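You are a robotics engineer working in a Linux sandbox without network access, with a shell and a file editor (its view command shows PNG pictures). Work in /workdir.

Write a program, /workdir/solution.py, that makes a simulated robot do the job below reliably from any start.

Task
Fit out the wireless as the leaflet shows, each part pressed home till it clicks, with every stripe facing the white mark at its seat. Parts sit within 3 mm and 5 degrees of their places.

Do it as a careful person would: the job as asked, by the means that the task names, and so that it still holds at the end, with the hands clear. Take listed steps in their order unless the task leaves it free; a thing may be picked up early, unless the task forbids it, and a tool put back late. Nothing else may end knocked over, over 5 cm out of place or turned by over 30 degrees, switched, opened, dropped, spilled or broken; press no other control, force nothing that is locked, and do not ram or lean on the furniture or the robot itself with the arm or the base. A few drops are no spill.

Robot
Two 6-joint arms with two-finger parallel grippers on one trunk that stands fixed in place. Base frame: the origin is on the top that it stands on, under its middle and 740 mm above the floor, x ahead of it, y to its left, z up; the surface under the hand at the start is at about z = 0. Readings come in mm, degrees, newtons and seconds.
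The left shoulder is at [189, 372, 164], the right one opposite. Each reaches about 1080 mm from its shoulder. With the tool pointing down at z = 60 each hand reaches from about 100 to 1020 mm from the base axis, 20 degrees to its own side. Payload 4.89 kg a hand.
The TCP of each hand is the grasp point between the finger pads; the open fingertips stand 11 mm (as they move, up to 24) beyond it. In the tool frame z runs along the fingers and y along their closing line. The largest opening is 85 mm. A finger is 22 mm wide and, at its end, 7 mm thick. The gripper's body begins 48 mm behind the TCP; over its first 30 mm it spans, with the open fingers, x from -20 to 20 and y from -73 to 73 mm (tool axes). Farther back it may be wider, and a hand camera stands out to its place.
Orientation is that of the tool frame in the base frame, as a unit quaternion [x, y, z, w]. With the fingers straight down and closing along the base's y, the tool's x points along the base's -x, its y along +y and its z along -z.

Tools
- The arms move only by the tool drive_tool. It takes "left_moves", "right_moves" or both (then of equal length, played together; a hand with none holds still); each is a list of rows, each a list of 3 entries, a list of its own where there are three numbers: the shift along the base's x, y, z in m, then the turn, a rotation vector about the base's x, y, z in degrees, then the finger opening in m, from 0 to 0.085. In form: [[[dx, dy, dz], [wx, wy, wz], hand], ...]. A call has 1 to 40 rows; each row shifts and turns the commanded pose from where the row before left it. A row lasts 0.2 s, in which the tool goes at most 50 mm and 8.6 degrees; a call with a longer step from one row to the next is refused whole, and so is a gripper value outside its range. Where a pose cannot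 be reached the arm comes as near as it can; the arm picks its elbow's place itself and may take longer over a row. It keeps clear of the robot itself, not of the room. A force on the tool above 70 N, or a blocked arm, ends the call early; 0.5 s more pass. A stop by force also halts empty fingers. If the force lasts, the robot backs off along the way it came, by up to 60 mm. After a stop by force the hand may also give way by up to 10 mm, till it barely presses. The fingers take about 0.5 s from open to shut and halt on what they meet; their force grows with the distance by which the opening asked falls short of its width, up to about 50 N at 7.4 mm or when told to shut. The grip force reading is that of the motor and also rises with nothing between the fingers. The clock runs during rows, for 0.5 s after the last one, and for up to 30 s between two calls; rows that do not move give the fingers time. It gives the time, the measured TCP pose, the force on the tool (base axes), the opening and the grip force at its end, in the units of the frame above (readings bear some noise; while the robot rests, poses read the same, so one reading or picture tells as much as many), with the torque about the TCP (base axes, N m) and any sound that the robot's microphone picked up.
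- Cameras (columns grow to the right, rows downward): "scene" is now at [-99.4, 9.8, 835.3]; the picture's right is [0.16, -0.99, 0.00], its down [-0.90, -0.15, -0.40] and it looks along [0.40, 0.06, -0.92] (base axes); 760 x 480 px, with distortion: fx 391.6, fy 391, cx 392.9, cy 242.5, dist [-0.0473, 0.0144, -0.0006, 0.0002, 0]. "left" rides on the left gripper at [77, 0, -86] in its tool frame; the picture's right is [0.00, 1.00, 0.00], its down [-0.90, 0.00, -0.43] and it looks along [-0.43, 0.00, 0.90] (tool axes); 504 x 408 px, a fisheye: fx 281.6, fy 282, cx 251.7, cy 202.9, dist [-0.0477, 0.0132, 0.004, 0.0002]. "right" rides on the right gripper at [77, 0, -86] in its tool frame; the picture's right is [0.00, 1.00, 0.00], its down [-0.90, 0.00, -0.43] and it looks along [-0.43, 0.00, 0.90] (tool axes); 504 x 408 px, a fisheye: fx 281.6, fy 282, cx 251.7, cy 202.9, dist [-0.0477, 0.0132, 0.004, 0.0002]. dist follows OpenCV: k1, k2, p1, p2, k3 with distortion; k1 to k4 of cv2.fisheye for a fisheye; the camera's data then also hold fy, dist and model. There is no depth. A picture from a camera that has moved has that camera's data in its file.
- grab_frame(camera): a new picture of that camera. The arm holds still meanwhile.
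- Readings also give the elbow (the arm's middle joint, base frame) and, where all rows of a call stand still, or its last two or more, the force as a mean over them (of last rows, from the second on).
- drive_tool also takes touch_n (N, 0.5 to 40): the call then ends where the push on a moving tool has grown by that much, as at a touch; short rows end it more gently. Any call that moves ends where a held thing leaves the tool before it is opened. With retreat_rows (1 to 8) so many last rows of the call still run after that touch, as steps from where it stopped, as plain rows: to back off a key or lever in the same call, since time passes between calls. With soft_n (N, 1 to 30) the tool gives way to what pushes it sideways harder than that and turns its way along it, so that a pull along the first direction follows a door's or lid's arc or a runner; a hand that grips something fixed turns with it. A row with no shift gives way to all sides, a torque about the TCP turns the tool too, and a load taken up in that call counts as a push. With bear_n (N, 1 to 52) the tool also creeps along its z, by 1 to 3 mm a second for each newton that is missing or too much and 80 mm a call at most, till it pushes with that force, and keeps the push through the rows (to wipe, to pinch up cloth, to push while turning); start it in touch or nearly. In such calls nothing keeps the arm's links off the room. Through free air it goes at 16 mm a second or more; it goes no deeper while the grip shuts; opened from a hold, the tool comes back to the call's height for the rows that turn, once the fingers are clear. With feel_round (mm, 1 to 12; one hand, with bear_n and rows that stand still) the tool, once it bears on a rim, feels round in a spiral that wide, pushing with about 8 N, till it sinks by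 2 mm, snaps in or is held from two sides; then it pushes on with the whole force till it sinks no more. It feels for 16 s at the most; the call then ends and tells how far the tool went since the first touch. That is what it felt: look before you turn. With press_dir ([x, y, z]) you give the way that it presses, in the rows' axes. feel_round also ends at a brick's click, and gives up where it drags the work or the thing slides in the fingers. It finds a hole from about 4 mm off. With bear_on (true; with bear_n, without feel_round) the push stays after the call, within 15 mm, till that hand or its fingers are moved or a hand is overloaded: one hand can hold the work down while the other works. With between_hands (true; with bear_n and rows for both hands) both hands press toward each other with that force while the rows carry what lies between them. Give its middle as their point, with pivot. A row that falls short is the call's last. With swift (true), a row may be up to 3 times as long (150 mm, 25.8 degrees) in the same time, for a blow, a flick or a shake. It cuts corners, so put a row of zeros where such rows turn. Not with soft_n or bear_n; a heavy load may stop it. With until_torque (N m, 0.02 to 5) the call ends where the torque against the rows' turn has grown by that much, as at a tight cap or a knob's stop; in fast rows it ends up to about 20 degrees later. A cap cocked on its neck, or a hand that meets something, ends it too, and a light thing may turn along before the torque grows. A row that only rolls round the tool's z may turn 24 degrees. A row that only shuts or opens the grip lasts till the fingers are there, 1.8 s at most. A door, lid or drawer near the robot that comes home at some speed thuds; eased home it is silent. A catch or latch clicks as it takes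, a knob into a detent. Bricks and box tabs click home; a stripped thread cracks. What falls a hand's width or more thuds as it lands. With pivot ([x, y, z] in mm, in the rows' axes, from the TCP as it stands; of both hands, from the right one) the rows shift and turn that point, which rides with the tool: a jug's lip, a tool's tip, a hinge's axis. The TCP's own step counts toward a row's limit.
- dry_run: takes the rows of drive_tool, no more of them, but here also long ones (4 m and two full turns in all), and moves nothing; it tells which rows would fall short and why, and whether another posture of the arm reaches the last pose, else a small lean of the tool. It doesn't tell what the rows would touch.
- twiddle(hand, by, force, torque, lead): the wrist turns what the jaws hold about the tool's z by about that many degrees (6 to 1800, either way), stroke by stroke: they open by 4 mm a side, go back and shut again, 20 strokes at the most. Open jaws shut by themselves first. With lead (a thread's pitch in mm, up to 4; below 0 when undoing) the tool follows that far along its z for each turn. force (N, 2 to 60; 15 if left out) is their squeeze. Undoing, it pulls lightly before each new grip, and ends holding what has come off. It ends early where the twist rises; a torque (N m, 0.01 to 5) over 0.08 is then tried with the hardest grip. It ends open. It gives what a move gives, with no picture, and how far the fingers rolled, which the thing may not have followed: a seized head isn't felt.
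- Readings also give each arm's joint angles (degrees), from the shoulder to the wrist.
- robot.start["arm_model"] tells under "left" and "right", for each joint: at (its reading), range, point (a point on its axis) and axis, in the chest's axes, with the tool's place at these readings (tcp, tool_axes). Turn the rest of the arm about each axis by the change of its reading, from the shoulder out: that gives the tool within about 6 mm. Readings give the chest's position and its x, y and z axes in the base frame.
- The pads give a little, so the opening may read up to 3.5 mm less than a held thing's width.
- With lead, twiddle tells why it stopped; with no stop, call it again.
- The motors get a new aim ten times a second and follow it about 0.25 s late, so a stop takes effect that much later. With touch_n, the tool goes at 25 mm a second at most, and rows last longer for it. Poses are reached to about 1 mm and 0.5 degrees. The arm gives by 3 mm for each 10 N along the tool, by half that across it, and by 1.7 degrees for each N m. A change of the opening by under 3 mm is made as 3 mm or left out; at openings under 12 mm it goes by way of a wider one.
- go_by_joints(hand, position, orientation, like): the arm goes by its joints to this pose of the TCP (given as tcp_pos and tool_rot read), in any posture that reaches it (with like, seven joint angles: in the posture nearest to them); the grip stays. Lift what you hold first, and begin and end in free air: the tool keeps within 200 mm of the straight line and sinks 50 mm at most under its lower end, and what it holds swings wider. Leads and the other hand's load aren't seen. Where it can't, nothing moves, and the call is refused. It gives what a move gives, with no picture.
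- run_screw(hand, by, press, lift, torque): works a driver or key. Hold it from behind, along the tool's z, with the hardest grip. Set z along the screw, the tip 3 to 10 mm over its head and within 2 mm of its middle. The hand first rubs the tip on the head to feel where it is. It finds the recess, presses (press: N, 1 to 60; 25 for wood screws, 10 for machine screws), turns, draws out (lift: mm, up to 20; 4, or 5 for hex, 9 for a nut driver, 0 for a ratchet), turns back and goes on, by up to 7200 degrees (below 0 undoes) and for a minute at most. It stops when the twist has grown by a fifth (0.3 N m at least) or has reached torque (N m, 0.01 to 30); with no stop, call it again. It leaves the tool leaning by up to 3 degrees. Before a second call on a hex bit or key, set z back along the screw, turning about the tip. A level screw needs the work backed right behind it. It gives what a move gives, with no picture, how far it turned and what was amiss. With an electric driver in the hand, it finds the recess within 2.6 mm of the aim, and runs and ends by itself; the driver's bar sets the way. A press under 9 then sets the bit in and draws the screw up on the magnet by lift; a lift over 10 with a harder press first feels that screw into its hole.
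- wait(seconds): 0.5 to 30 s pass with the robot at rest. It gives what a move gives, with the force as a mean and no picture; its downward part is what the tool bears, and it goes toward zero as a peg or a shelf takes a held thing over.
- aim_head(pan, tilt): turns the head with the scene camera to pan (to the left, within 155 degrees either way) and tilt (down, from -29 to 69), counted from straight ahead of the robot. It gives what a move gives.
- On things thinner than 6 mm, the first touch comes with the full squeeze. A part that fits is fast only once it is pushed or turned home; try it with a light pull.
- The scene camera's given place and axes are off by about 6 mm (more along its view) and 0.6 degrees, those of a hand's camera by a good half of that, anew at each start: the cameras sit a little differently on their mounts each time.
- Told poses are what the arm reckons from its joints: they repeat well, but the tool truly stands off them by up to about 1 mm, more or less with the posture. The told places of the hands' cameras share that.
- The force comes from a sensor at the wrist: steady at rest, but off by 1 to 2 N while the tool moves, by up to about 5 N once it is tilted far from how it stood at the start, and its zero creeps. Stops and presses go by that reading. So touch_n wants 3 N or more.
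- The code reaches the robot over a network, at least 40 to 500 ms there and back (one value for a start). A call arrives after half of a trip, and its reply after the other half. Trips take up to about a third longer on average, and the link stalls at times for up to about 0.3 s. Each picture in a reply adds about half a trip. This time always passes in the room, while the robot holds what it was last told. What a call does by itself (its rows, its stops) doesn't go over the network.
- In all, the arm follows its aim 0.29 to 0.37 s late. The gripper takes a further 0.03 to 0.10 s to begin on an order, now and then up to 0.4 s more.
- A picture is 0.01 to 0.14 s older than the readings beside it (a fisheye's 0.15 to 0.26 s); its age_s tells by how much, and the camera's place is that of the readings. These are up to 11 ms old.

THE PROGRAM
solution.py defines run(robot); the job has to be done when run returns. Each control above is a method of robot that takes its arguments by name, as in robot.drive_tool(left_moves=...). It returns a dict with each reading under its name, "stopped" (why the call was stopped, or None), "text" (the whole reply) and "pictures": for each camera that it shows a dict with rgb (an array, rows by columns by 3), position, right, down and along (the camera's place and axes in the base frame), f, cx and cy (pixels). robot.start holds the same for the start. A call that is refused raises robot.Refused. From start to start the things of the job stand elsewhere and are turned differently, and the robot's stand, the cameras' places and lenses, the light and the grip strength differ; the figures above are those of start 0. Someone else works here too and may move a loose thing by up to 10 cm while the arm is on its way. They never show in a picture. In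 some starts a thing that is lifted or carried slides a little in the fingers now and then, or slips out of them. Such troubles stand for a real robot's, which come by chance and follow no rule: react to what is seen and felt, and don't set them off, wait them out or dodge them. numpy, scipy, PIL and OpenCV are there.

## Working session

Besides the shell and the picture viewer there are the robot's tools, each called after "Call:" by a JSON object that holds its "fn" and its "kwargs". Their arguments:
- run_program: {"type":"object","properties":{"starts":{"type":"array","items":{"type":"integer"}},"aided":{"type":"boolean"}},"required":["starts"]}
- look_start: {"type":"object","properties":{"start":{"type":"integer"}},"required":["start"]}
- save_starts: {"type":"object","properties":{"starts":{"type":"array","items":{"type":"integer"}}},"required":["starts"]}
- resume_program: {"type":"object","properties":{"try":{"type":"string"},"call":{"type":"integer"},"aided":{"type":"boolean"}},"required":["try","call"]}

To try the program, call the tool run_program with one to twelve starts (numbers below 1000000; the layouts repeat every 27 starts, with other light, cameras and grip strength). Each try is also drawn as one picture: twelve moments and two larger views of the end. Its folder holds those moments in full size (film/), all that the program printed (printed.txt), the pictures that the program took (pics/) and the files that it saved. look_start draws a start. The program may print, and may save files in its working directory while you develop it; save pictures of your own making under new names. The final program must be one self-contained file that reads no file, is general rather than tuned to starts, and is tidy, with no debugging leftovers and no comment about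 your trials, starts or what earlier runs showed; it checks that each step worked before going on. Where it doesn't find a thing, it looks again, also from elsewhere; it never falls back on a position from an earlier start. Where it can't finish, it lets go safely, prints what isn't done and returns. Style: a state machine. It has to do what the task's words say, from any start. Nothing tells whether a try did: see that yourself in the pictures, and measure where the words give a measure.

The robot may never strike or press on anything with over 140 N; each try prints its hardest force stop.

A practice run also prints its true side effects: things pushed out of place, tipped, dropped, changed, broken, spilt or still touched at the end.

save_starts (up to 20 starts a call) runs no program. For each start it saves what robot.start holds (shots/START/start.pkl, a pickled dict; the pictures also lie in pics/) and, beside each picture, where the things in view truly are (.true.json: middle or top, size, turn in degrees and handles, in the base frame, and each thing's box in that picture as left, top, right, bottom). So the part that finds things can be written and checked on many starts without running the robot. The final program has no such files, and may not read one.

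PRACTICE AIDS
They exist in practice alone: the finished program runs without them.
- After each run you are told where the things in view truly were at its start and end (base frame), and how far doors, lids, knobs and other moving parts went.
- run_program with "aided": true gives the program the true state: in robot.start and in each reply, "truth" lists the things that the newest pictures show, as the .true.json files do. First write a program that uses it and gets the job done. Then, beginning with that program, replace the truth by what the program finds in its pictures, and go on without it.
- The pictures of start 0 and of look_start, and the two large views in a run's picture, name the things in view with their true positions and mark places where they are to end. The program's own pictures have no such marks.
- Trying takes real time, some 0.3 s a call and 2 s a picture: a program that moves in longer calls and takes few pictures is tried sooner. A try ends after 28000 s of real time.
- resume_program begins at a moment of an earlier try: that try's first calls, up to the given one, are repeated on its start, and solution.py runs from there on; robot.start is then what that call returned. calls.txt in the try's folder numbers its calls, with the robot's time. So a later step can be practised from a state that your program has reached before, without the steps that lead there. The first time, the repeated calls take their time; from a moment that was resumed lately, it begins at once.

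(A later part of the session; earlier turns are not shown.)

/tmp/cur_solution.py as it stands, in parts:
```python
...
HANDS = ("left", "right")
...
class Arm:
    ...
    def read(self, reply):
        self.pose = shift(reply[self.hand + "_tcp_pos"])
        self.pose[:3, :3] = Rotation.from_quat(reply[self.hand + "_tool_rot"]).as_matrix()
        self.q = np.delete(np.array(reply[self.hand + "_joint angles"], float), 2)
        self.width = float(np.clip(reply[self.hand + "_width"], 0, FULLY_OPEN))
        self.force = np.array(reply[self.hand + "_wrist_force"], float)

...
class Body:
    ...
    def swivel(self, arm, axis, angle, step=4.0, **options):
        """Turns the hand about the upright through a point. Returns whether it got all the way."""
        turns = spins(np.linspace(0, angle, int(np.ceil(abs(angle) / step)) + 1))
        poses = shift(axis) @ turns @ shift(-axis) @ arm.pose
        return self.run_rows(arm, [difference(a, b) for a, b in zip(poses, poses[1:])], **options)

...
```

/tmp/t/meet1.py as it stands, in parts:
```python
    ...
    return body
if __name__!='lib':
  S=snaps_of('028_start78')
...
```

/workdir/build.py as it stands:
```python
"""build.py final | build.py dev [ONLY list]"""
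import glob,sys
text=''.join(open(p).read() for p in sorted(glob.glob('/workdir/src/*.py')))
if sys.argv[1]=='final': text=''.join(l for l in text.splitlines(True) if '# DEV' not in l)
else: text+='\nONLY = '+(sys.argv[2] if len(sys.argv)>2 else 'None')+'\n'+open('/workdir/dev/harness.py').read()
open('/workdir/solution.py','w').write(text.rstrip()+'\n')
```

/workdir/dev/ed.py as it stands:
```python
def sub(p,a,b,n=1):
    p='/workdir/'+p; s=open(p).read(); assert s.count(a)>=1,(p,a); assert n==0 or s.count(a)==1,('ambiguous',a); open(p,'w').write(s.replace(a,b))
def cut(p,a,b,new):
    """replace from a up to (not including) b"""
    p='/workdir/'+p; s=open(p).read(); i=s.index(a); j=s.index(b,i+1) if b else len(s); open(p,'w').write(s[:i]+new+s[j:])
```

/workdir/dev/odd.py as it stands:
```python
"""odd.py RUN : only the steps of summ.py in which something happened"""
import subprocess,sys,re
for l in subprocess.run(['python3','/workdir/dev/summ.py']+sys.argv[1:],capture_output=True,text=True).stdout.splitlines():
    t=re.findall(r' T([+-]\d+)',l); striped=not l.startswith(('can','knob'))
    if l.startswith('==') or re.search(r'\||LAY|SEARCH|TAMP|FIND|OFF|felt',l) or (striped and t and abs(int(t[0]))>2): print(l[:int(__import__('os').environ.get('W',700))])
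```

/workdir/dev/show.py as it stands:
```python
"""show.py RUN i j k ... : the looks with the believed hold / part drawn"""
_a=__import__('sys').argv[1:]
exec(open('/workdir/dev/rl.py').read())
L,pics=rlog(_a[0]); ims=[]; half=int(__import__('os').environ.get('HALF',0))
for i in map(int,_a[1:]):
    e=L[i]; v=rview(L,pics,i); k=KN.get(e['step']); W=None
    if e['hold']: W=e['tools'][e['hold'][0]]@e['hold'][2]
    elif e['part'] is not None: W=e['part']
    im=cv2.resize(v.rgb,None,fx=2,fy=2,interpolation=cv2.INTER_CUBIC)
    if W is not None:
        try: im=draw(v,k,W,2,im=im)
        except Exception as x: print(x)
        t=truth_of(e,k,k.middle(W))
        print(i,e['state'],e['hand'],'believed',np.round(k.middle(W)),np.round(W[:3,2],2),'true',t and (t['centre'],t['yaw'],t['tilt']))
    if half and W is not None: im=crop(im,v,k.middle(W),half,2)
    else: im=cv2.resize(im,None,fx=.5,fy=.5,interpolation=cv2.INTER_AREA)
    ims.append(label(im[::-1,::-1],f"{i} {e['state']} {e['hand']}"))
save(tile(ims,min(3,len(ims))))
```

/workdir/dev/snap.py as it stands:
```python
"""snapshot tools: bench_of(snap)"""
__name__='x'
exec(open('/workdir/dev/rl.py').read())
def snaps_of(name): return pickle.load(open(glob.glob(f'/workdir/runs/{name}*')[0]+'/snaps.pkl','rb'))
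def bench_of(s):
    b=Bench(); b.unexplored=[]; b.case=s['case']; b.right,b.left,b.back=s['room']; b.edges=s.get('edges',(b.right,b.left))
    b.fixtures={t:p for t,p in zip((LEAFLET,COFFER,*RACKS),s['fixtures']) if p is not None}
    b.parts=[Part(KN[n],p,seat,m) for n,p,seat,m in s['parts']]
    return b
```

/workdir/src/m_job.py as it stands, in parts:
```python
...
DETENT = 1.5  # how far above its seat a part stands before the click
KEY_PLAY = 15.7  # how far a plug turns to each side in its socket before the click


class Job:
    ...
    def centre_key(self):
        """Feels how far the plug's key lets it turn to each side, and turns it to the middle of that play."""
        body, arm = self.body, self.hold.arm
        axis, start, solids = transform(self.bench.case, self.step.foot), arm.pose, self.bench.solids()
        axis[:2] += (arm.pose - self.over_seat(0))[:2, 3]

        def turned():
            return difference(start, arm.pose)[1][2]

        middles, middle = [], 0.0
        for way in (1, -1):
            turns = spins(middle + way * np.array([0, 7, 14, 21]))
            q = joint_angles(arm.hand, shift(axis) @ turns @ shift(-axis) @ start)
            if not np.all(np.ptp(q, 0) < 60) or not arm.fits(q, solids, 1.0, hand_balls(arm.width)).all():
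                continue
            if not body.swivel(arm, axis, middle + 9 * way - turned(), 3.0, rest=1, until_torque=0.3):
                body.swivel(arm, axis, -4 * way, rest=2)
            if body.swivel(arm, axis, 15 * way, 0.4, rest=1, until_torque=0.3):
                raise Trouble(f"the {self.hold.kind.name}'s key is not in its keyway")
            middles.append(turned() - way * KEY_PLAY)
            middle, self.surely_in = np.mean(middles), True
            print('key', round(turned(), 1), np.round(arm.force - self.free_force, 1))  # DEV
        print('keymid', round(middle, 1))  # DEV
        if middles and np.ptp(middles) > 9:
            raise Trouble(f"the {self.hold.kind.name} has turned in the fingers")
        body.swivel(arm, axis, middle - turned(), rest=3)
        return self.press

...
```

View /workdir/v/a.png

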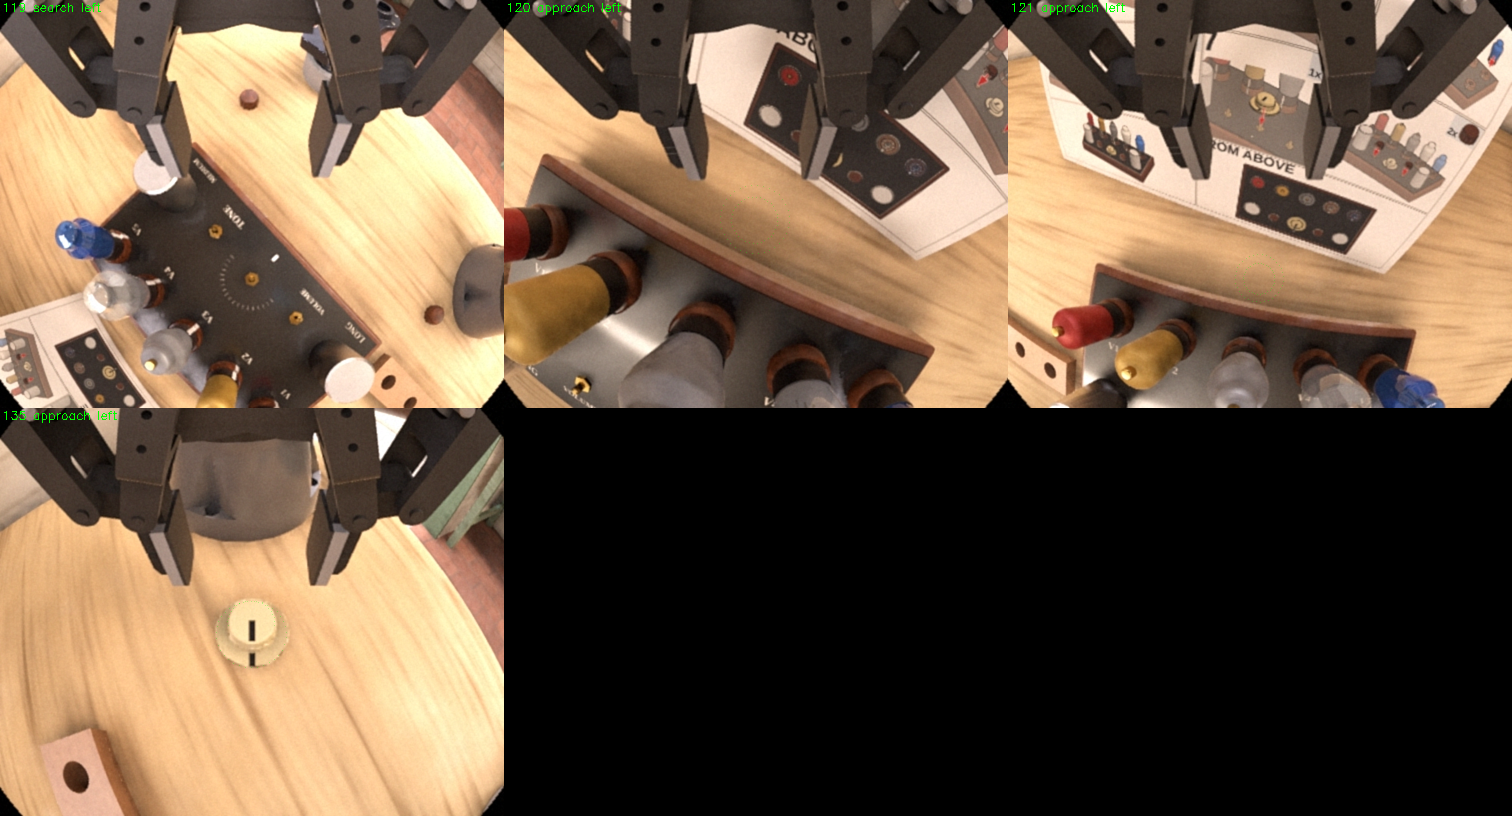

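```bash
cd /workdir && python3 - <<'E'
exec(open('/workdir/dev/ed.py').read())
J='src/m_job.py'
sub(J,'''KEY_PLAY = 15.7  # how far a plug turns to each side in its socket before the click
''','''KEY_PLAY = 15.7  # how far a plug turns to each side in its socket before the click
KEY_DOUBT = 1.5  # how far off the feel of one end of that play may be
''')
sub(J,'''        body.swivel(arm, axis, middle - turned(), rest=3)
''','''        doubt = KEY_DOUBT / max(len(middles), 1)
        body.swivel(arm, axis, middle - np.clip(middle, -doubt, doubt) - turned(), rest=3)
''')
E
python3 build.py dev
```

```text
(no output)
```

Call:
{"fn": "run_program", "kwargs": {"starts": [113,114,115,116,117,118,119,120], "aided": true}}

```text
start 113: the program ran to its end; ended at 1317 s after 603 calls; force stops 0; side effects: none; picture: runs/033_start113/film.png
truly, at the start (base frame, mm): wireless case middle [253.0, 50.0, 33.0], turned 15.0 degrees; red valve middle [335.0, 261.0, 15.0], turned 72.0 degrees; gold valve middle [281.0, 183.0, 15.0], turned -77.0 degrees; grey valve middle [329.0, 468.0, 18.0], turned -47.0 degrees; clear valve middle [441.0, -178.0, 19.0], turned 9.0 degrees; blue valve middle [367.0, -142.0, 17.0], turned -4.0 degrees; green coil middle [431.0, 354.0, 16.0], turned 21.0 degrees; screening can middle [142.0, 531.0, 22.0], turned 52.0 degrees; orange coil middle [198.0, -411.0, 15.0], turned 96.0 degrees; screening can middle [301.0, -194.0, 22.0], turned 89.0 degrees; fluted knob middle [93.0, 255.0, 9.0], turned -173.0 degrees; fluted knob middle [456.0, -381.0, 9.0], turned -22.0 degrees; tuning dial middle [363.0, -307.0, 11.0], turned -105.0 degrees; coffer lid middle [595.0, -425.0, 59.0], turned to -0.0 degrees (shut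 0.0, open 100.0); spares coffer middle [596.0, -425.0, 28.0], turned -84.0 degrees; wireless leaflet middle [582.0, 9.0, 133.0], turned -90.0 degrees
truly, at the end (base frame, mm): wireless case middle [253.0, 51.0, 33.0], turned 16.0 degrees; red valve middle [123.0, 68.0, 97.0], turned 15.0 degrees; gold valve middle [181.0, 84.0, 101.0], turned 16.0 degrees; grey valve middle [239.0, 101.0, 104.0], turned 16.0 degrees; clear valve middle [297.0, 117.0, 107.0], turned 16.0 degrees; blue valve middle [354.0, 133.0, 102.0], turned 15.0 degrees; screening can middle [379.0, 45.0, 88.0], turned -94.0 degrees; orange coil middle [379.0, 45.0, 84.0], turned 15.0 degrees; screening can middle [148.0, -20.0, 88.0], turned 16.0 degrees; fluted knob middle [207.0, -9.0, 63.0], turned -160.0 degrees; fluted knob middle [323.0, 24.0, 63.0], turned 145.0 degrees; tuning dial middle [264.0, 12.0, 65.0], turned 16.0 degrees; wireless leaflet middle [582.0, 9.0, 133.0], turned -90.0 degrees
truly, parts that move: coffer lid turns from 0 (shut) to 100 (open) degrees: -0 at the start, -0 to -0 on the way, -0 at the end
end 1316.5 cpu 71 MB 238

start 114: the program ran to its end; ended at 1437 s after 599 calls; force stops 0; side effects: none; picture: runs/033_start114/film.png
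truly, at the start (base frame, mm): wireless case middle [344.0, -186.0, 33.0], turned -91.0 degrees; red valve middle [170.0, 336.0, 15.0], turned 67.0 degrees; gold valve middle [390.0, 234.0, 15.0], turned -77.0 degrees; grey valve middle [162.0, 262.0, 18.0], turned 161.0 degrees; clear valve middle [500.0, -406.0, 19.0], turned 169.0 degrees; blue valve middle [323.0, -486.0, 17.0], turned 179.0 degrees; green coil middle [336.0, 92.0, 15.0], turned 37.0 degrees; screening can middle [141.0, 167.0, 22.0], turned 76.0 degrees; orange coil middle [619.0, -480.0, 15.0], turned 82.0 degrees; screening can middle [340.0, -410.0, 22.0], turned 58.0 degrees; fluted knob middle [143.0, 22.0, 9.0], turned -122.0 degrees; fluted knob middle [174.0, -341.0, 9.0], turned 120.0 degrees; tuning dial middle [409.0, -519.0, 11.0], turned 33.0 degrees; wireless leaflet middle [629.0, -85.0, 133.0], turned -90.0 degrees; short valve rack middle [266.0, -465.0, 11.0], turned -90.0 degrees; coffer lid middle [646.0, -625.0, 59.0], turned to -0.0 degrees (shut 0.0, open 100.0)
truly, at the end (base frame, mm): wireless case middle [344.0, -186.0, 33.0], turned -91.0 degrees; red valve middle [398.0, -67.0, 97.0], turned -91.0 degrees; gold valve middle [397.0, -127.0, 101.0], turned -91.0 degrees; grey valve middle [396.0, -187.0, 104.0], turned -91.0 degrees; clear valve middle [395.0, -247.0, 107.0], turned -91.0 degrees; blue valve middle [394.0, -307.0, 102.0], turned -91.0 degrees; screening can middle [306.0, -65.0, 88.0], turned -71.0 degrees; screening can middle [302.0, -305.0, 88.0], turned -11.0 degrees; fluted knob middle [300.0, -125.0, 63.0], turned -138.0 degrees; fluted knob middle [298.0, -245.0, 63.0], turned 176.0 degrees; tuning dial middle [304.0, -185.0, 65.0],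 turned -92.0 degrees; short valve rack middle [266.0, -465.0, 11.0], turned -90.0 degrees
truly, parts that move: coffer lid turns from 0 (shut) to 100 (open) degrees: -0 at the start, -0 to -0 on the way, -0 at the end
end 1436.6 cpu 66 MB 233

start 115: the program ran to its end; ended at 1491 s after 695 calls; force stops 0; side effects: none; picture: runs/033_start115/film.png
truly, at the start (base frame, mm): wireless case middle [273.0, -178.0, 33.0], turned 91.0 degrees; red valve middle [385.0, 130.0, 15.0], turned -50.0 degrees; gold valve middle [208.0, 119.0, 15.0], turned 163.0 degrees; grey valve middle [173.0, 261.0, 18.0], turned -146.0 degrees; clear valve middle [536.0, -577.0, 19.0], turned -161.0 degrees; blue valve middle [482.0, -149.0, 17.0], turned 79.0 degrees; green coil middle [273.0, 311.0, 15.0], turned 49.0 degrees; screening can middle [403.0, 38.0, 22.0], turned 18.0 degrees; orange coil middle [482.0, -304.0, 15.0], turned 115.0 degrees; screening can middle [387.0, -466.0, 22.0], turned -68.0 degrees; fluted knob middle [431.0, 179.0, 9.0], turned 17.0 degrees; fluted knob middle [186.0, -572.0, 9.0], turned 123.0 degrees; tuning dial middle [295.0, -614.0, 11.0], turned 87.0 degrees; wireless leaflet middle [625.0, -165.0, 133.0], turned -90.0 degrees; short valve rack middle [266.0, -465.0, 11.0], turned -90.0 degrees; coffer lid middle [646.0, -625.0, 59.0], turned to -0.0 degrees (shut 0.0, open 100.0)
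truly, at the end (base frame, mm): wireless case middle [273.0, -177.0, 33.0], turned 91.0 degrees; red valve middle [223.0, -298.0, 97.0], turned 89.0 degrees; gold valve middle [222.0, -238.0, 101.0], turned 89.0 degrees; grey valve middle [221.0, -178.0, 104.0], turned 90.0 degrees; clear valve middle [220.0, -118.0, 107.0], turned 91.0 degrees; blue valve middle [218.0, -58.0, 102.0], turned 91.0 degrees; screening can middle [310.0, -57.0, 88.0], turned 108.0 degrees; screening can middle [315.0, -297.0, 88.0], turned -139.0 degrees; fluted knob middle [319.0, -236.0, 63.0], turned 50.0 degrees; fluted knob middle [316.0, -117.0, 63.0], turned -29.0 degrees; tuning dial middle [313.0, -177.0, 65.0], turned 91.0 degrees; wireless leaflet middle [625.0, -165.0, 133.0], turned -90.0 degrees; coffer lid middle [646.0, -625.0, 59.0], turned to -0.0 degrees (shut 0.0, open 100.0); long valve rack middle [266.0, 150.0, 11.0], turned -90.0 degrees
truly, parts that move: coffer lid turns from 0 (shut) to 100 (open) degrees: -0 at the start, -0 to -0 on the way, -0 at the end
end 1490.7 cpu 71 MB 244

start 116: the program ran to its end; ended at 1455 s after 644 calls; force stops 0; side effects: none; picture: runs/033_start116/film.png
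truly, at the start (base frame, mm): wireless case middle [336.0, 35.0, 33.0], turned -90.0 degrees; red valve middle [352.0, 317.0, 15.0], turned 122.0 degrees; gold valve middle [350.0, 453.0, 15.0], turned 161.0 degrees; grey valve middle [174.0, 135.0, 18.0], turned -131.0 degrees; clear valve middle [424.0, -392.0, 19.0], turned -169.0 degrees; blue valve middle [159.0, -84.0, 17.0], turned 142.0 degrees; green coil middle [484.0, 233.0, 15.0], turned 169.0 degrees; screening can middle [60.0, 253.0, 22.0], turned 147.0 degrees; orange coil middle [448.0, -187.0, 15.0], turned -24.0 degrees; screening can middle [488.0, -91.0, 22.0], turned 4.0 degrees; fluted knob middle [340.0, 254.0, 9.0], turned 117.0 degrees; fluted knob middle [456.0, -276.0, 9.0], turned 72.0 degrees; tuning dial middle [110.0, -243.0, 11.0], turned 129.0 degrees; wireless leaflet middle [625.0, 35.0, 133.0], turned -90.0 degrees; coffer lid middle [645.0, -425.0, 59.0], turned to -0.0 degrees (shut 0.0, open 100.0); spares coffer middle [646.0, -425.0, 28.0], turned -84.0 degrees
truly, at the end (base frame, mm): wireless case middle [336.0, 35.0, 33.0], turned -90.0 degrees; red valve middle [388.0, 155.0, 97.0], turned -90.0 degrees; gold valve middle [388.0, 95.0, 101.0], turned -90.0 degrees; grey valve middle [388.0, 35.0, 104.0], turned -90.0 degrees; clear valve middle [388.0, -25.0, 107.0], turned -91.0 degrees; blue valve middle [388.0, -85.0, 102.0], turned -90.0 degrees; screening can middle [296.0, 155.0, 88.0], turned -110.0 degrees; screening can middle [296.0, -85.0, 88.0], turned 150.0 degrees; fluted knob middle [291.0, 95.0, 63.0], turned 92.0 degrees; fluted knob middle [291.0, -25.0, 63.0], turned 83.0 degrees; tuning dial middle [296.0, 35.0, 65.0], turned -91.0 degrees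; wireless leaflet middle [625.0, 35.0, 133.0], turned -90.0 degrees; short valve rack middle [266.0, -265.0, 11.0], turned -90.0 degrees
truly, parts that move: coffer lid turns from 0 (shut) to 100 (open) degrees: -0 at the start, -0 to -0 on the way, -0 at the end
end 1455.2 cpu 68 MB 235

start 117: the program ran to its end; ended at 1306 s after 616 calls; force stops 0; side effects: none; picture: runs/033_start117/film.png
truly, at the start (base frame, mm): wireless case middle [391.0, -45.0, 33.0], turned -86.0 degrees; red valve middle [180.0, 228.0, 15.0], turned 94.0 degrees; gold valve middle [427.0, 390.0, 15.0], turned -33.0 degrees; grey valve middle [222.0, 398.0, 18.0], turned 156.0 degrees; clear valve middle [136.0, -102.0, 19.0], turned -105.0 degrees; blue valve middle [438.0, -514.0, 17.0], turned -87.0 degrees; green coil middle [424.0, 280.0, 15.0], turned 116.0 degrees; screening can middle [421.0, 186.0, 22.0], turned -73.0 degrees; orange coil middle [542.0, -305.0, 15.0], turned -54.0 degrees; screening can middle [403.0, -294.0, 22.0], turned 146.0 degrees; fluted knob middle [353.0, 284.0, 9.0], turned -64.0 degrees; fluted knob middle [196.0, -248.0, 9.0], turned 155.0 degrees; tuning dial middle [320.0, -466.0, 11.0], turned -110.0 degrees; wireless leaflet middle [626.0, -21.0, 133.0], turned -91.0 degrees; coffer lid middle [645.0, -475.0, 59.0], turned to -0.0 degrees (shut 0.0, open 100.0); spares coffer middle [646.0, -475.0, 28.0], turned -84.0 degrees
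truly, at the end (base frame, mm): wireless case middle [391.0, -45.0, 33.0], turned -86.0 degrees; red valve middle [433.0, 78.0, 97.0], turned -86.0 degrees; gold valve middle [438.0, 19.0, 101.0], turned -85.0 degrees; grey valve middle [442.0, -41.0, 104.0], turned -85.0 degrees; clear valve middle [447.0, -101.0, 107.0], turned -83.0 degrees; blue valve middle [452.0, -161.0, 102.0], turned -86.0 degrees; screening can middle [341.0, 71.0, 88.0], turned -175.0 degrees; screening can middle [360.0, -168.0, 88.0], turned 5.0 degrees; fluted knob middle [341.0, 11.0, 63.0], turned -56.0 degrees; fluted knob middle [350.0, -109.0, 63.0], turned 174.0 degrees; tuning dial middle [351.0, -48.0, 65.0], turned -86.0 degrees; wireless leaflet middle [626.0, -21.0, 133.0], turned -91.0 degrees; short valve rack middle [266.0, -315.0, 11.0], turned -90.0 degrees
truly, parts that move: coffer lid turns from 0 (shut) to 100 (open) degrees: -0 at the start, -0 to -0 on the way, -0 at the end
end 1306.1 cpu 64 MB 242

start 118: the program ran to its end; ended at 650 s after 286 calls; force stops 0; side effects: none; picture: runs/033_start118/film.png
truly, at the start (base frame, mm): wireless case middle [336.0, 35.0, 33.0], turned -90.0 degrees; red valve middle [378.0, 346.0, 15.0], turned 103.0 degrees; gold valve middle [188.0, 300.0, 15.0], turned 46.0 degrees; grey valve middle [168.0, 244.0, 18.0], turned 107.0 degrees; clear valve middle [450.0, -178.0, 19.0], turned -83.0 degrees; blue valve middle [198.0, -132.0, 17.0], turned -179.0 degrees; green coil middle [488.0, 298.0, 15.0], turned 99.0 degrees; screening can middle [377.0, 262.0, 22.0], turned 29.0 degrees; orange coil middle [506.0, -298.0, 15.0], turned -151.0 degrees; screening can middle [343.0,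 -186.0, 22.0], turned -178.0 degrees; fluted knob middle [499.0, 355.0, 9.0], turned 107.0 degrees; fluted knob middle [376.0, -285.0, 9.0], turned 77.0 degrees; tuning dial middle [153.0, -272.0, 11.0], turned -7.0 degrees; coffer lid middle [645.0, -425.0, 59.0], turned to -0.0 degrees (shut 0.0, open 100.0); wireless leaflet middle [630.0, 30.0, 133.0], turned -90.0 degrees; spares coffer middle [646.0, -425.0, 28.0], turned -84.0 degrees
truly, at the end (base frame, mm): wireless case middle [336.0, 35.0, 33.0], turned -90.0 degrees; red valve middle [388.0, 155.0, 97.0], turned -89.0 degrees; gold valve middle [388.0, 95.0, 101.0], turned -90.0 degrees; grey valve middle [388.0, 35.0, 104.0], turned -90.0 degrees; clear valve middle [181.0, -209.0, 19.0], turned -173.0 degrees; blue valve middle [388.0, -85.0, 102.0], turned -89.0 degrees; green coil middle [488.0, 298.0, 15.0], turned 99.0 degrees; screening can middle [377.0, 262.0, 22.0], turned 29.0 degrees; orange coil middle [506.0, -298.0, 15.0], turned -151.0 degrees; screening can middle [343.0, -186.0, 22.0], turned -178.0 degrees; fluted knob middle [499.0, 355.0, 9.0], turned 107.0 degrees; fluted knob middle [376.0, -285.0, 9.0], turned 77.0 degrees; tuning dial middle [151.0, -274.0, 11.0], turned -8.0 degrees; short valve rack middle [279.0, -271.0, 11.0], turned -87.0 degrees; coffer lid middle [645.0, -425.0, 59.0], turned to -0.0 degrees (shut 0.0, open 100.0); spares coffer middle [646.0, -425.0, 28.0], turned -84.0 degrees
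truly, parts that move: coffer lid turns from 0 (shut) to 100 (open) degrees: -0 at the start, -0 to -0 on the way, -0 at the end
Not done: clear valve at V4
Not done: green coil at LONG
Not done: orange coil at MEDIUM
Not done: can at LONG
Not done: can at MEDIUM
Not done: dial at its shaft
Not done: knob at VOLUME
Not done: knob at TONE
end 649.5 cpu 36 MB 237

start 119: the program ran to its end; ended at 1146 s after 587 calls; force stops 0; side effects: none; picture: runs/033_start119/film.png
truly, at the start (base frame, mm): wireless case middle [342.0, -163.0, 33.0], turned -86.0 degrees; red valve middle [183.0, -130.0, 15.0], turned -16.0 degrees; gold valve middle [239.0, 325.0, 15.0], turned 110.0 degrees; grey valve middle [179.0, 149.0, 18.0], turned -166.0 degrees; clear valve middle [59.0, -208.0, 19.0], turned 175.0 degrees; blue valve middle [434.0, -577.0, 17.0], turned -108.0 degrees; green coil middle [82.0, 249.0, 15.0], turned 96.0 degrees; screening can middle [468.0, 236.0, 22.0], turned 22.0 degrees; orange coil middle [410.0, -431.0, 15.0], turned -139.0 degrees; screening can middle [257.0, -616.0, 22.0], turned 144.0 degrees; fluted knob middle [368.0, 103.0, 9.0], turned 11.0 degrees; fluted knob middle [104.0, -304.0, 9.0], turned 101.0 degrees; tuning dial middle [346.0, -658.0, 11.0], turned -17.0 degrees; wireless leaflet middle [633.0, -178.0, 133.0], turned -90.0 degrees; long valve rack middle [266.0, 150.0, 11.0], turned -90.0 degrees
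truly, at the end (base frame, mm): wireless case middle [342.0, -164.0, 33.0], turned -86.0 degrees; red valve middle [385.0, -40.0, 97.0], turned -86.0 degrees; gold valve middle [389.0, -100.0, 101.0], turned -85.0 degrees; grey valve middle [394.0, -160.0, 104.0], turned -86.0 degrees; clear valve middle [398.0, -219.0, 107.0], turned -86.0 degrees; blue valve middle [403.0, -279.0, 102.0], turned -85.0 degrees; screening can middle [293.0, -47.0, 88.0], turned -116.0 degrees; screening can middle [311.0, -286.0, 88.0], turned 83.0 degrees; fluted knob middle [292.0, -107.0, 63.0], turned -23.0 degrees; fluted knob middle [302.0, -227.0, 63.0], turned 142.0 degrees; tuning dial middle [302.0, -167.0, 65.0], turned -85.0 degrees; wireless leaflet middle [633.0, -178.0, 133.0], turned -90.0 degrees; short valve rack middle [266.0, -465.0, 11.0], turned -90.0 degrees
truly, parts that move: coffer lid turns from 0 (shut) to 100 (open) degrees: -0 at the start, -0 to -0 on the way, -0 at the end
end 1145.7 cpu 65 MB 237

start 120: the program ran to its end; ended at 1286 s after 598 calls; force stops 0; side effects: none; picture: runs/033_start120/film.png
truly, at the start (base frame, mm): wireless case middle [320.0, 20.0, 33.0], turned -88.0 degrees; red valve middle [176.0, 42.0, 15.0], turned 103.0 degrees; gold valve middle [185.0, 331.0, 15.0], turned -33.0 degrees; grey valve middle [170.0, 107.0, 18.0], turned -43.0 degrees; clear valve middle [453.0, -254.0, 19.0], turned -140.0 degrees; blue valve middle [356.0, -400.0, 17.0], turned 27.0 degrees; green coil middle [318.0, 536.0, 15.0], turned -131.0 degrees; screening can middle [360.0, 259.0, 22.0], turned -53.0 degrees; orange coil middle [478.0, 13.0, 15.0], turned 120.0 degrees; screening can middle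 [362.0, -315.0, 22.0], turned -59.0 degrees; fluted knob middle [452.0, 396.0, 9.0], turned 129.0 degrees; fluted knob middle [127.0, -171.0, 9.0], turned -99.0 degrees; tuning dial middle [534.0, -430.0, 11.0], turned 6.0 degrees; wireless leaflet middle [625.0, 35.0, 133.0], turned -90.0 degrees; coffer lid middle [645.0, -425.0, 59.0], turned to -0.0 degrees (shut 0.0, open 100.0); spares coffer middle [646.0, -425.0, 28.0], turned -84.0 degrees
truly, at the end (base frame, mm): wireless case middle [347.0, 33.0, 33.0], turned -86.0 degrees; red valve middle [391.0, 156.0, 97.0], turned -87.0 degrees; gold valve middle [395.0, 96.0, 101.0], turned -87.0 degrees; grey valve middle [399.0, 36.0, 104.0], turned -87.0 degrees; clear valve middle [403.0, -24.0, 107.0], turned -86.0 degrees; blue valve middle [407.0, -84.0, 102.0], turned -87.0 degrees; screening can middle [300.0, 150.0, 88.0], turned -67.0 degrees; screening can middle [315.0, -90.0, 88.0], turned 94.0 degrees; fluted knob middle [306.0, -30.0, 63.0], turned 84.0 degrees; fluted knob middle [299.0, 90.0, 63.0], turned -100.0 degrees; tuning dial middle [308.0, 30.0, 65.0], turned -86.0 degrees; short valve rack middle [266.0, -265.0, 11.0], turned -90.0 degrees
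truly, parts that move: coffer lid turns from 0 (shut) to 100 (open) degrees: -0 at the start, -0 to -0 on the way, -0 at the end
end 1285.4 cpu 59 MB 243
```

```bash
cd /workdir && sed -n '/next_step clear/,$p' runs/033_start118/trace.txt | cut -c1-260; python3 dev/odd.py 033 | cut -c1-420
```

```text
[570s cpu29 #61] next_step clear valve
[570s cpu29 #61] approach 
[579s cpu31 #62] grasp 
  refit 0.65
[590s cpu31 #63] pass_to_top 
  refit 0.48
pass_to_top: the clear valve is not plainly seen in the hand
[599s cpu32 #65] recover 
[602s cpu32 #65] find_in_hand 
  found 0.58 95
[612s cpu33 #68] pass_to_top 
pass_to_top: the hands can't meet
[612s cpu33 #68] recover 
[615s cpu33 #68] lay_down 
lay_down: no place to go to can be reached
[615s cpu33 #68] recover 
[617s cpu33 #68] lay_down 
lay_down: no place to go to can be reached
[617s cpu34 #68] recover 
[618s cpu34 #68] pass_to_top 
pass_to_top: the hands can't meet
[618s cpu34 #68] recover 
[620s cpu34 #68] lay_down 
lay_down: no place to go to can be reached
[620s cpu34 #68] recover 
[621s cpu34 #68] lay_down 
lay_down: no place to go to can be reached
[621s cpu34 #68] recover 
[622s cpu34 #68] pass_to_top 
pass_to_top: the hands can't meet
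[622s cpu34 #68] recover 
[624s cpu34 #68] lay_down 
lay_down: no place to go to can be reached
[624s cpu34 #68] recover 
[625s cpu34 #68] lay_down 
lay_down: no place to go to can be reached
[625s cpu35 #68] recover 
[627s cpu35 #68] pass_to_top 
pass_to_top: the hands can't meet
[627s cpu35 #68] recover 
[628s cpu35 #68] lay_down 
lay_down: no place to go to can be reached
[628s cpu35 #68] recover 
[630s cpu35 #68] lay_down 
lay_down: no place to go to can be reached
[630s cpu35 #68] recover 
[631s cpu35 #68] lay_down 
lay_down: no place to go to can be reached
[631s cpu35 #68] recover 
[633s cpu35 #68] lay_down 
lay_down: no place to go to can be reached
[633s cpu36 #68] recover 
[634s cpu36 #68] lay_down 
lay_down: no place to go to can be reached
[634s cpu36 #68] finish 
Not done: clear valve at V4
Not done: green coil at LONG
Not done: orange coil at MEDIUM
Not done: can at LONG
Not done: can at MEDIUM
Not done: dial at its shaft
Not done: knob at VOLUME
Not done: knob at TONE
== 033_start113
gold v #28 LAY_DOWN s h3.3 K0.5 F24.4 i0.5 T+1
knob   #132 h8.7 h7.6 h5.2 felt 0.2 [-0. -1.6] F36.3 i0.0 T+129
== 033_start114
can    #94 r0.49 |#98 pass_to_top: the can is not plainly seen in the hand| FIND_IN_HAND |#100 found 0.66 1| h1.2 F26.3 i0.0/0.44 T+20
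== 033_start115
knob   #17 LAY_DOWN
dial   #19 LAY_DOWN
can    #21 LAY_DOWN
clear  #23 LAY_DOWN
red va #25 s PASS_BACK s h15.4 h15.4 felt 1.6 [0.8 0.4] snap i-1.3 T-2
gold v #44 s PASS_BACK s h15.1 h15.1 felt 2.9 [2.2 3.1] K0.7 F24.8 i-1.6 T-2
knob   #154 h9.6 h9.6 felt 1.3 [-0.2 -1.6] F18.2 i0.0 T-120
== 033_start116
red va #17 r0.21 FIND_IN_HAND |#19 found 0.79 75| |#22 pass_to_top: the hands can't meet| LAY_DOWN r0.41 FIND_IN_HAND |#24 found 0.8 63| |#27 pass_to_top: the hands can't meet| LAY_DOWN |#27 STOP stopped in row 6 (left hand): the held thing left the tool; the commanded pose is now the measured one 206.2| |#27 lay_down: a part slipped out of the left hand| SEARCH |#27 fallen [356. 372.  15.] -> [356. 372.  16.] 0.92 0
== 033_start117
clear  #62 r0.49 |#65 pass_to_top: the clear valve is not plainly seen in the hand| FIND_IN_HAND |#67 found 0.63 0| s h4.2 K-1.1 F19.6 i3.9 T+3
can    #101 r0.46 FIND_IN_HAND |#105 found 0.74 1| h14.8 h14.8 felt 0.9 [ 0.6 -0.1] F25.4 i0.0 T-89
can    #116 h15.4 h15.5 felt 0.4 [-1.9 -0.4] snap i0.0 T+91
dial   #128 h9.5 h9.0 felt 1.7 [0.4 1.4] sk 4.5 [ 1.2 -1.8 5.6] a-4.7 a-0.1 F21.5 i-0.8 T+0
== 033_start118
clear  #61 r0.48 |#63 pass_to_top: the clear valve is not plainly seen in the hand| FIND_IN_HAND |#65 found 0.58 95| |#68 pass_to_top: the hands can't meet| LAY_DOWN |#68 lay_down: no place to go to can be reached| LAY_DOWN |#68 pass_to_top: the hands can't meet| LAY_DOWN |#68 lay_down: no place to go to can be reached| LAY_DOWN |#68 pass_to_top: the hands can't meet| LAY_DOWN |#68 lay_down: no place to go to can be 
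== 033_start119
== 033_start120
clear  #64 r0.5 |#66 pass_to_top: the clear valve is not plainly seen in the hand| FIND_IN_HAND |#68 found 0.56 2| r0.52 s h1.6 K1.9 F23.4 i0.5 T+0
```

View /workdir/runs/033_start118/film.png

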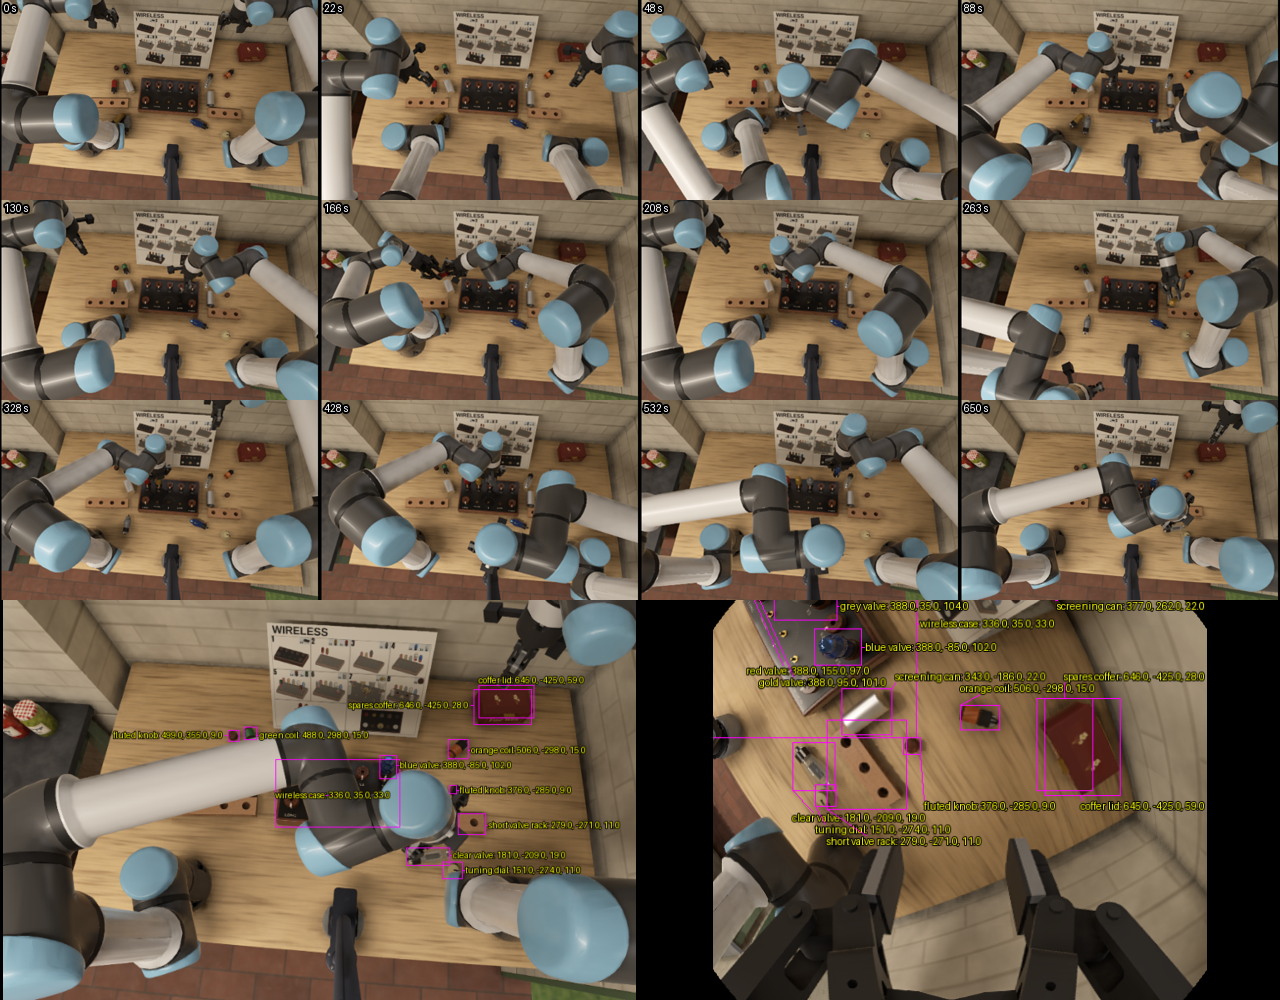

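```bash
cd /workdir && HALF=110 python3 dev/show.py 033_start118 62 63 64 65 66 67 | cut -c1-200; cat > /tmp/t/s118.py <<'E'
__name__='lib'
exec(open('/tmp/t/meet1.py').read().split("if __name__")[0])
S=snaps_of('033_start118')
for s in S[:3]:
    print(s['n'],s['why']); h=s['hold']; print(np.round(h[1],2),h[2:], 'tool',np.round(s['arms'][HANDS.index(h[0])][0],2))
E
python3 /tmp/t/s118.py
```

```text
62 grasp right believed [ 456. -180.   89.] [-0.93  0.34  0.11] true ([457.0, -181.0, 88.0], -80.0, 85)
63 pass_to_top right believed [ 208. -182.  169.] [-0.39  0.32  0.87] true ([208.0, -182.0, 168.0], -23.0, 30)
64 pass_to_top left believed [ 208. -182.  169.] [-0.39  0.32  0.87] true ([208.0, -182.0, 168.0], -23.0, 30)
65 find_in_hand left believed [ 215. -164.  159.] [-0.12  0.83  0.55] true ([217.0, -165.0, 157.0], -18.0, 56)
66 find_in_hand left believed [ 235. -188.  110.] [ 0.44  0.07 -0.89] true ([235.0, -190.0, 111.0], -3.0, 154)
67 find_in_hand left believed [ 207. -221.  149.] [-0.39 -0.87  0.31] true ([208.0, -220.0, 150.0], -18.0, 72)
65 the clear valve is not plainly seen in the hand
[[-0.02 -0.01 -1.   22.13]
 [ 0.   -1.    0.01  0.97]
 [-1.    0.    0.02 14.05]
 [ 0.    0.    0.    1.  ]] (30.8, False) tool [[   0.37   -0.32   -0.87  232.5 ]
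 [  -0.31   -0.93    0.2  -194.5 ]
 [  -0.88    0.2    -0.44  146.  ]
 [   0.      0.      0.      1.  ]]
68 the hands can't meet
[[ 1.    0.    0.07 -6.45]
 [-0.   -1.    0.03 -3.67]
 [ 0.07 -0.03 -1.   39.63]
 [ 0.    0.    0.    1.  ]] (30.8, False) tool [[   0.37    0.33   -0.87  232.8 ]
 [   0.87   -0.45    0.2  -194.5 ]
 [  -0.33   -0.83   -0.45  146.  ]
 [   0.      0.      0.      1.  ]]
68 no place to go to can be reached
[[ 1.    0.    0.07 -6.45]
 [-0.   -1.    0.03 -3.67]
 [ 0.07 -0.03 -1.   39.63]
 [ 0.    0.    0.    1.  ]] (30.8, False) tool [[   0.37    0.33   -0.87  232.8 ]
 [   0.87   -0.45    0.2  -194.5 ]
 [  -0.33   -0.83   -0.45  146.  ]
 [   0.      0.      0.      1.  ]]
```

View /workdir/v/a.png

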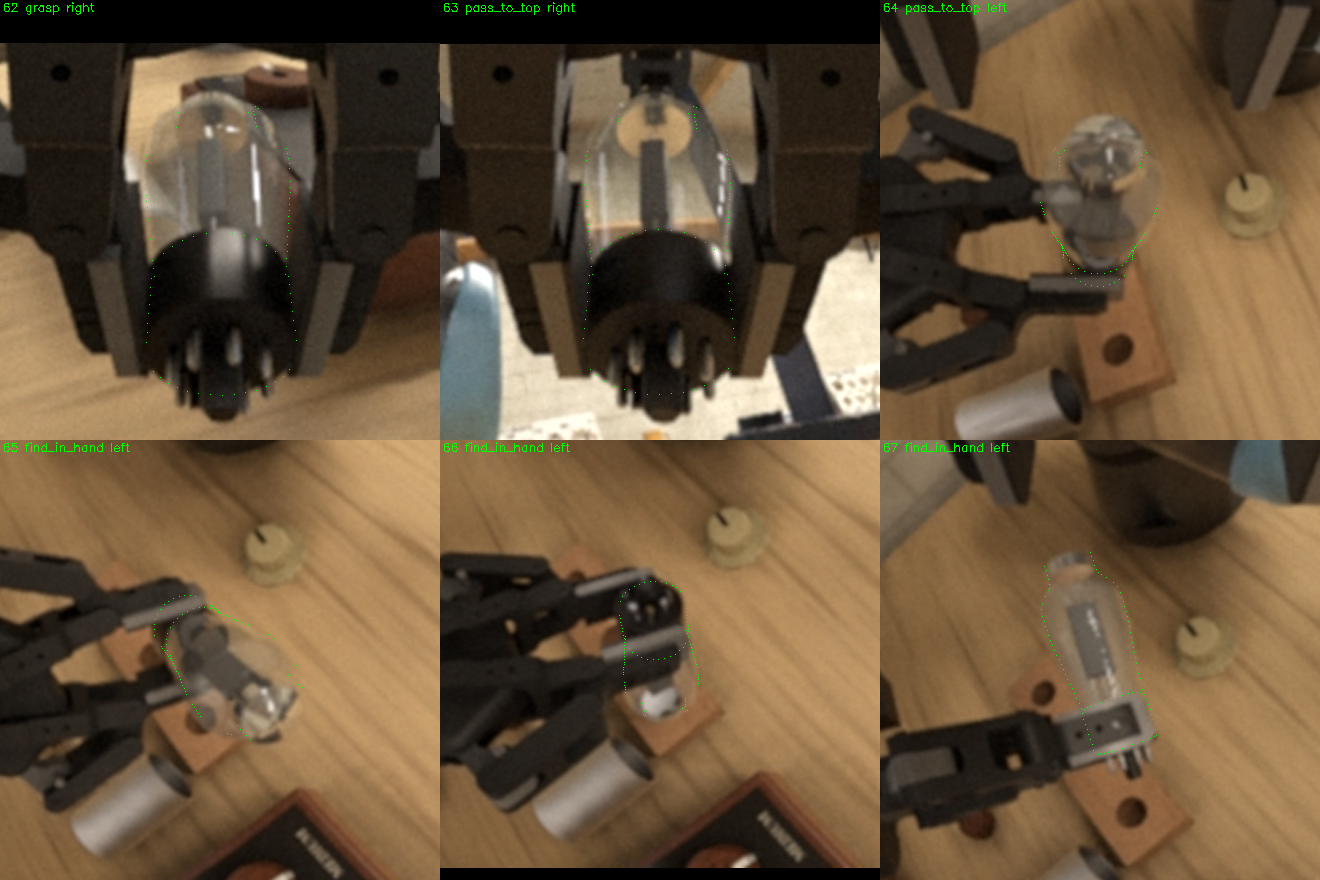

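```bash
cd /workdir && cat dev/holdset.py; sed -n '/def swung/,/def put/p' src/l_hands.py | head -3; grep -h -B0 "  found" runs/02[3-9]*/trace.txt runs/03*/trace.txt | wc -l; du -sh runs; df -h /workdir | tail -1
```

```text
"""in-hand views with their true pose (fit that agrees with the truth) -> dev/holdset.pkl (indices only)"""
_a=__import__('sys').argv[1:]
exec(open('/workdir/dev/rl.py').read())
class A: pass
def mkhold(e,pose):
    a=A(); a.pose=e['tools'][e['hold'][0]]; return Hold(a,KN[e['step']],pose,30,False)
if __name__=='__main__':
  out=[]
  for d in sorted(sum([glob.glob(f'/workdir/runs/{a}*') for a in _a],[])):
    L,pics=rlog(d); n=0
    for i,e in enumerate(L):
        if not e['hold'] or e['state'] not in('grasp','pass_to_top','pass_back','measure') or not KN[e['step']].lies: continue
        two=e['state'].startswith('pass')
        if two and e['hand']!=e['hold'][0] or e['state']=='measure' and (e['hand']==e['hold'][0] or L[i-1]['state']=='measure' and L[i-1]['hand']==e['hand'] and e['step']!='clear valve'): continue
        idx=[i,i+1] if two else [i]; vs=[rview(L,pics,j) for j in idx]; h=mkhold(e,e['hold'][2]); k=h.kind
        t=truth_of(e,k,k.middle(h.place)) or truth_of(L[idx[-1]],k,k.middle(h.place))
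        if not t: continue
        def err(p):
            W=h.arm.pose@p; return np.linalg.norm(k.middle(W)-t['centre'])+.5*abs(angle_between(W[:3,2],Z)-t['tilt'])
        p=fit_outline(k,[(v,h.arm.pose) for v in vs],h.pose,(3,3,4,4,4),reach=4.)[0]
        if err(p)>5:
            gs=sorted([h.pose]+list(h.swung()),key=err)[:6]
            p=min([p]+[fit_outline(k,[(v,h.arm.pose) for v in vs],g,(4,4,6,6,6),reach=4.)[0] for g in gs],key=err)
        out.append(dict(run=d,idx=idx,true=p,err=err(p),kind=k.name,state=e['state'],off=angle_between(p[:3,2],h.pose[:3,2])))
        if out[-1]['off']>12 or err(p)>6: print(d[-7:],idx,k.name,e['state'],'off',round(out[-1]['off']),'err',round(err(p),1))
  pickle.dump(out,open('/workdir/dev/holdset.pkl','wb')); print(len(out))
    def swung(self):
        """The poses that the part may have taken by swinging between the pads and sliding in them."""
        held_at = transform(inverse(self.pose), Z * PADS)[2]
81
6.1G	runs
/dev/vda        252G  7.7G   74G  10% /
```

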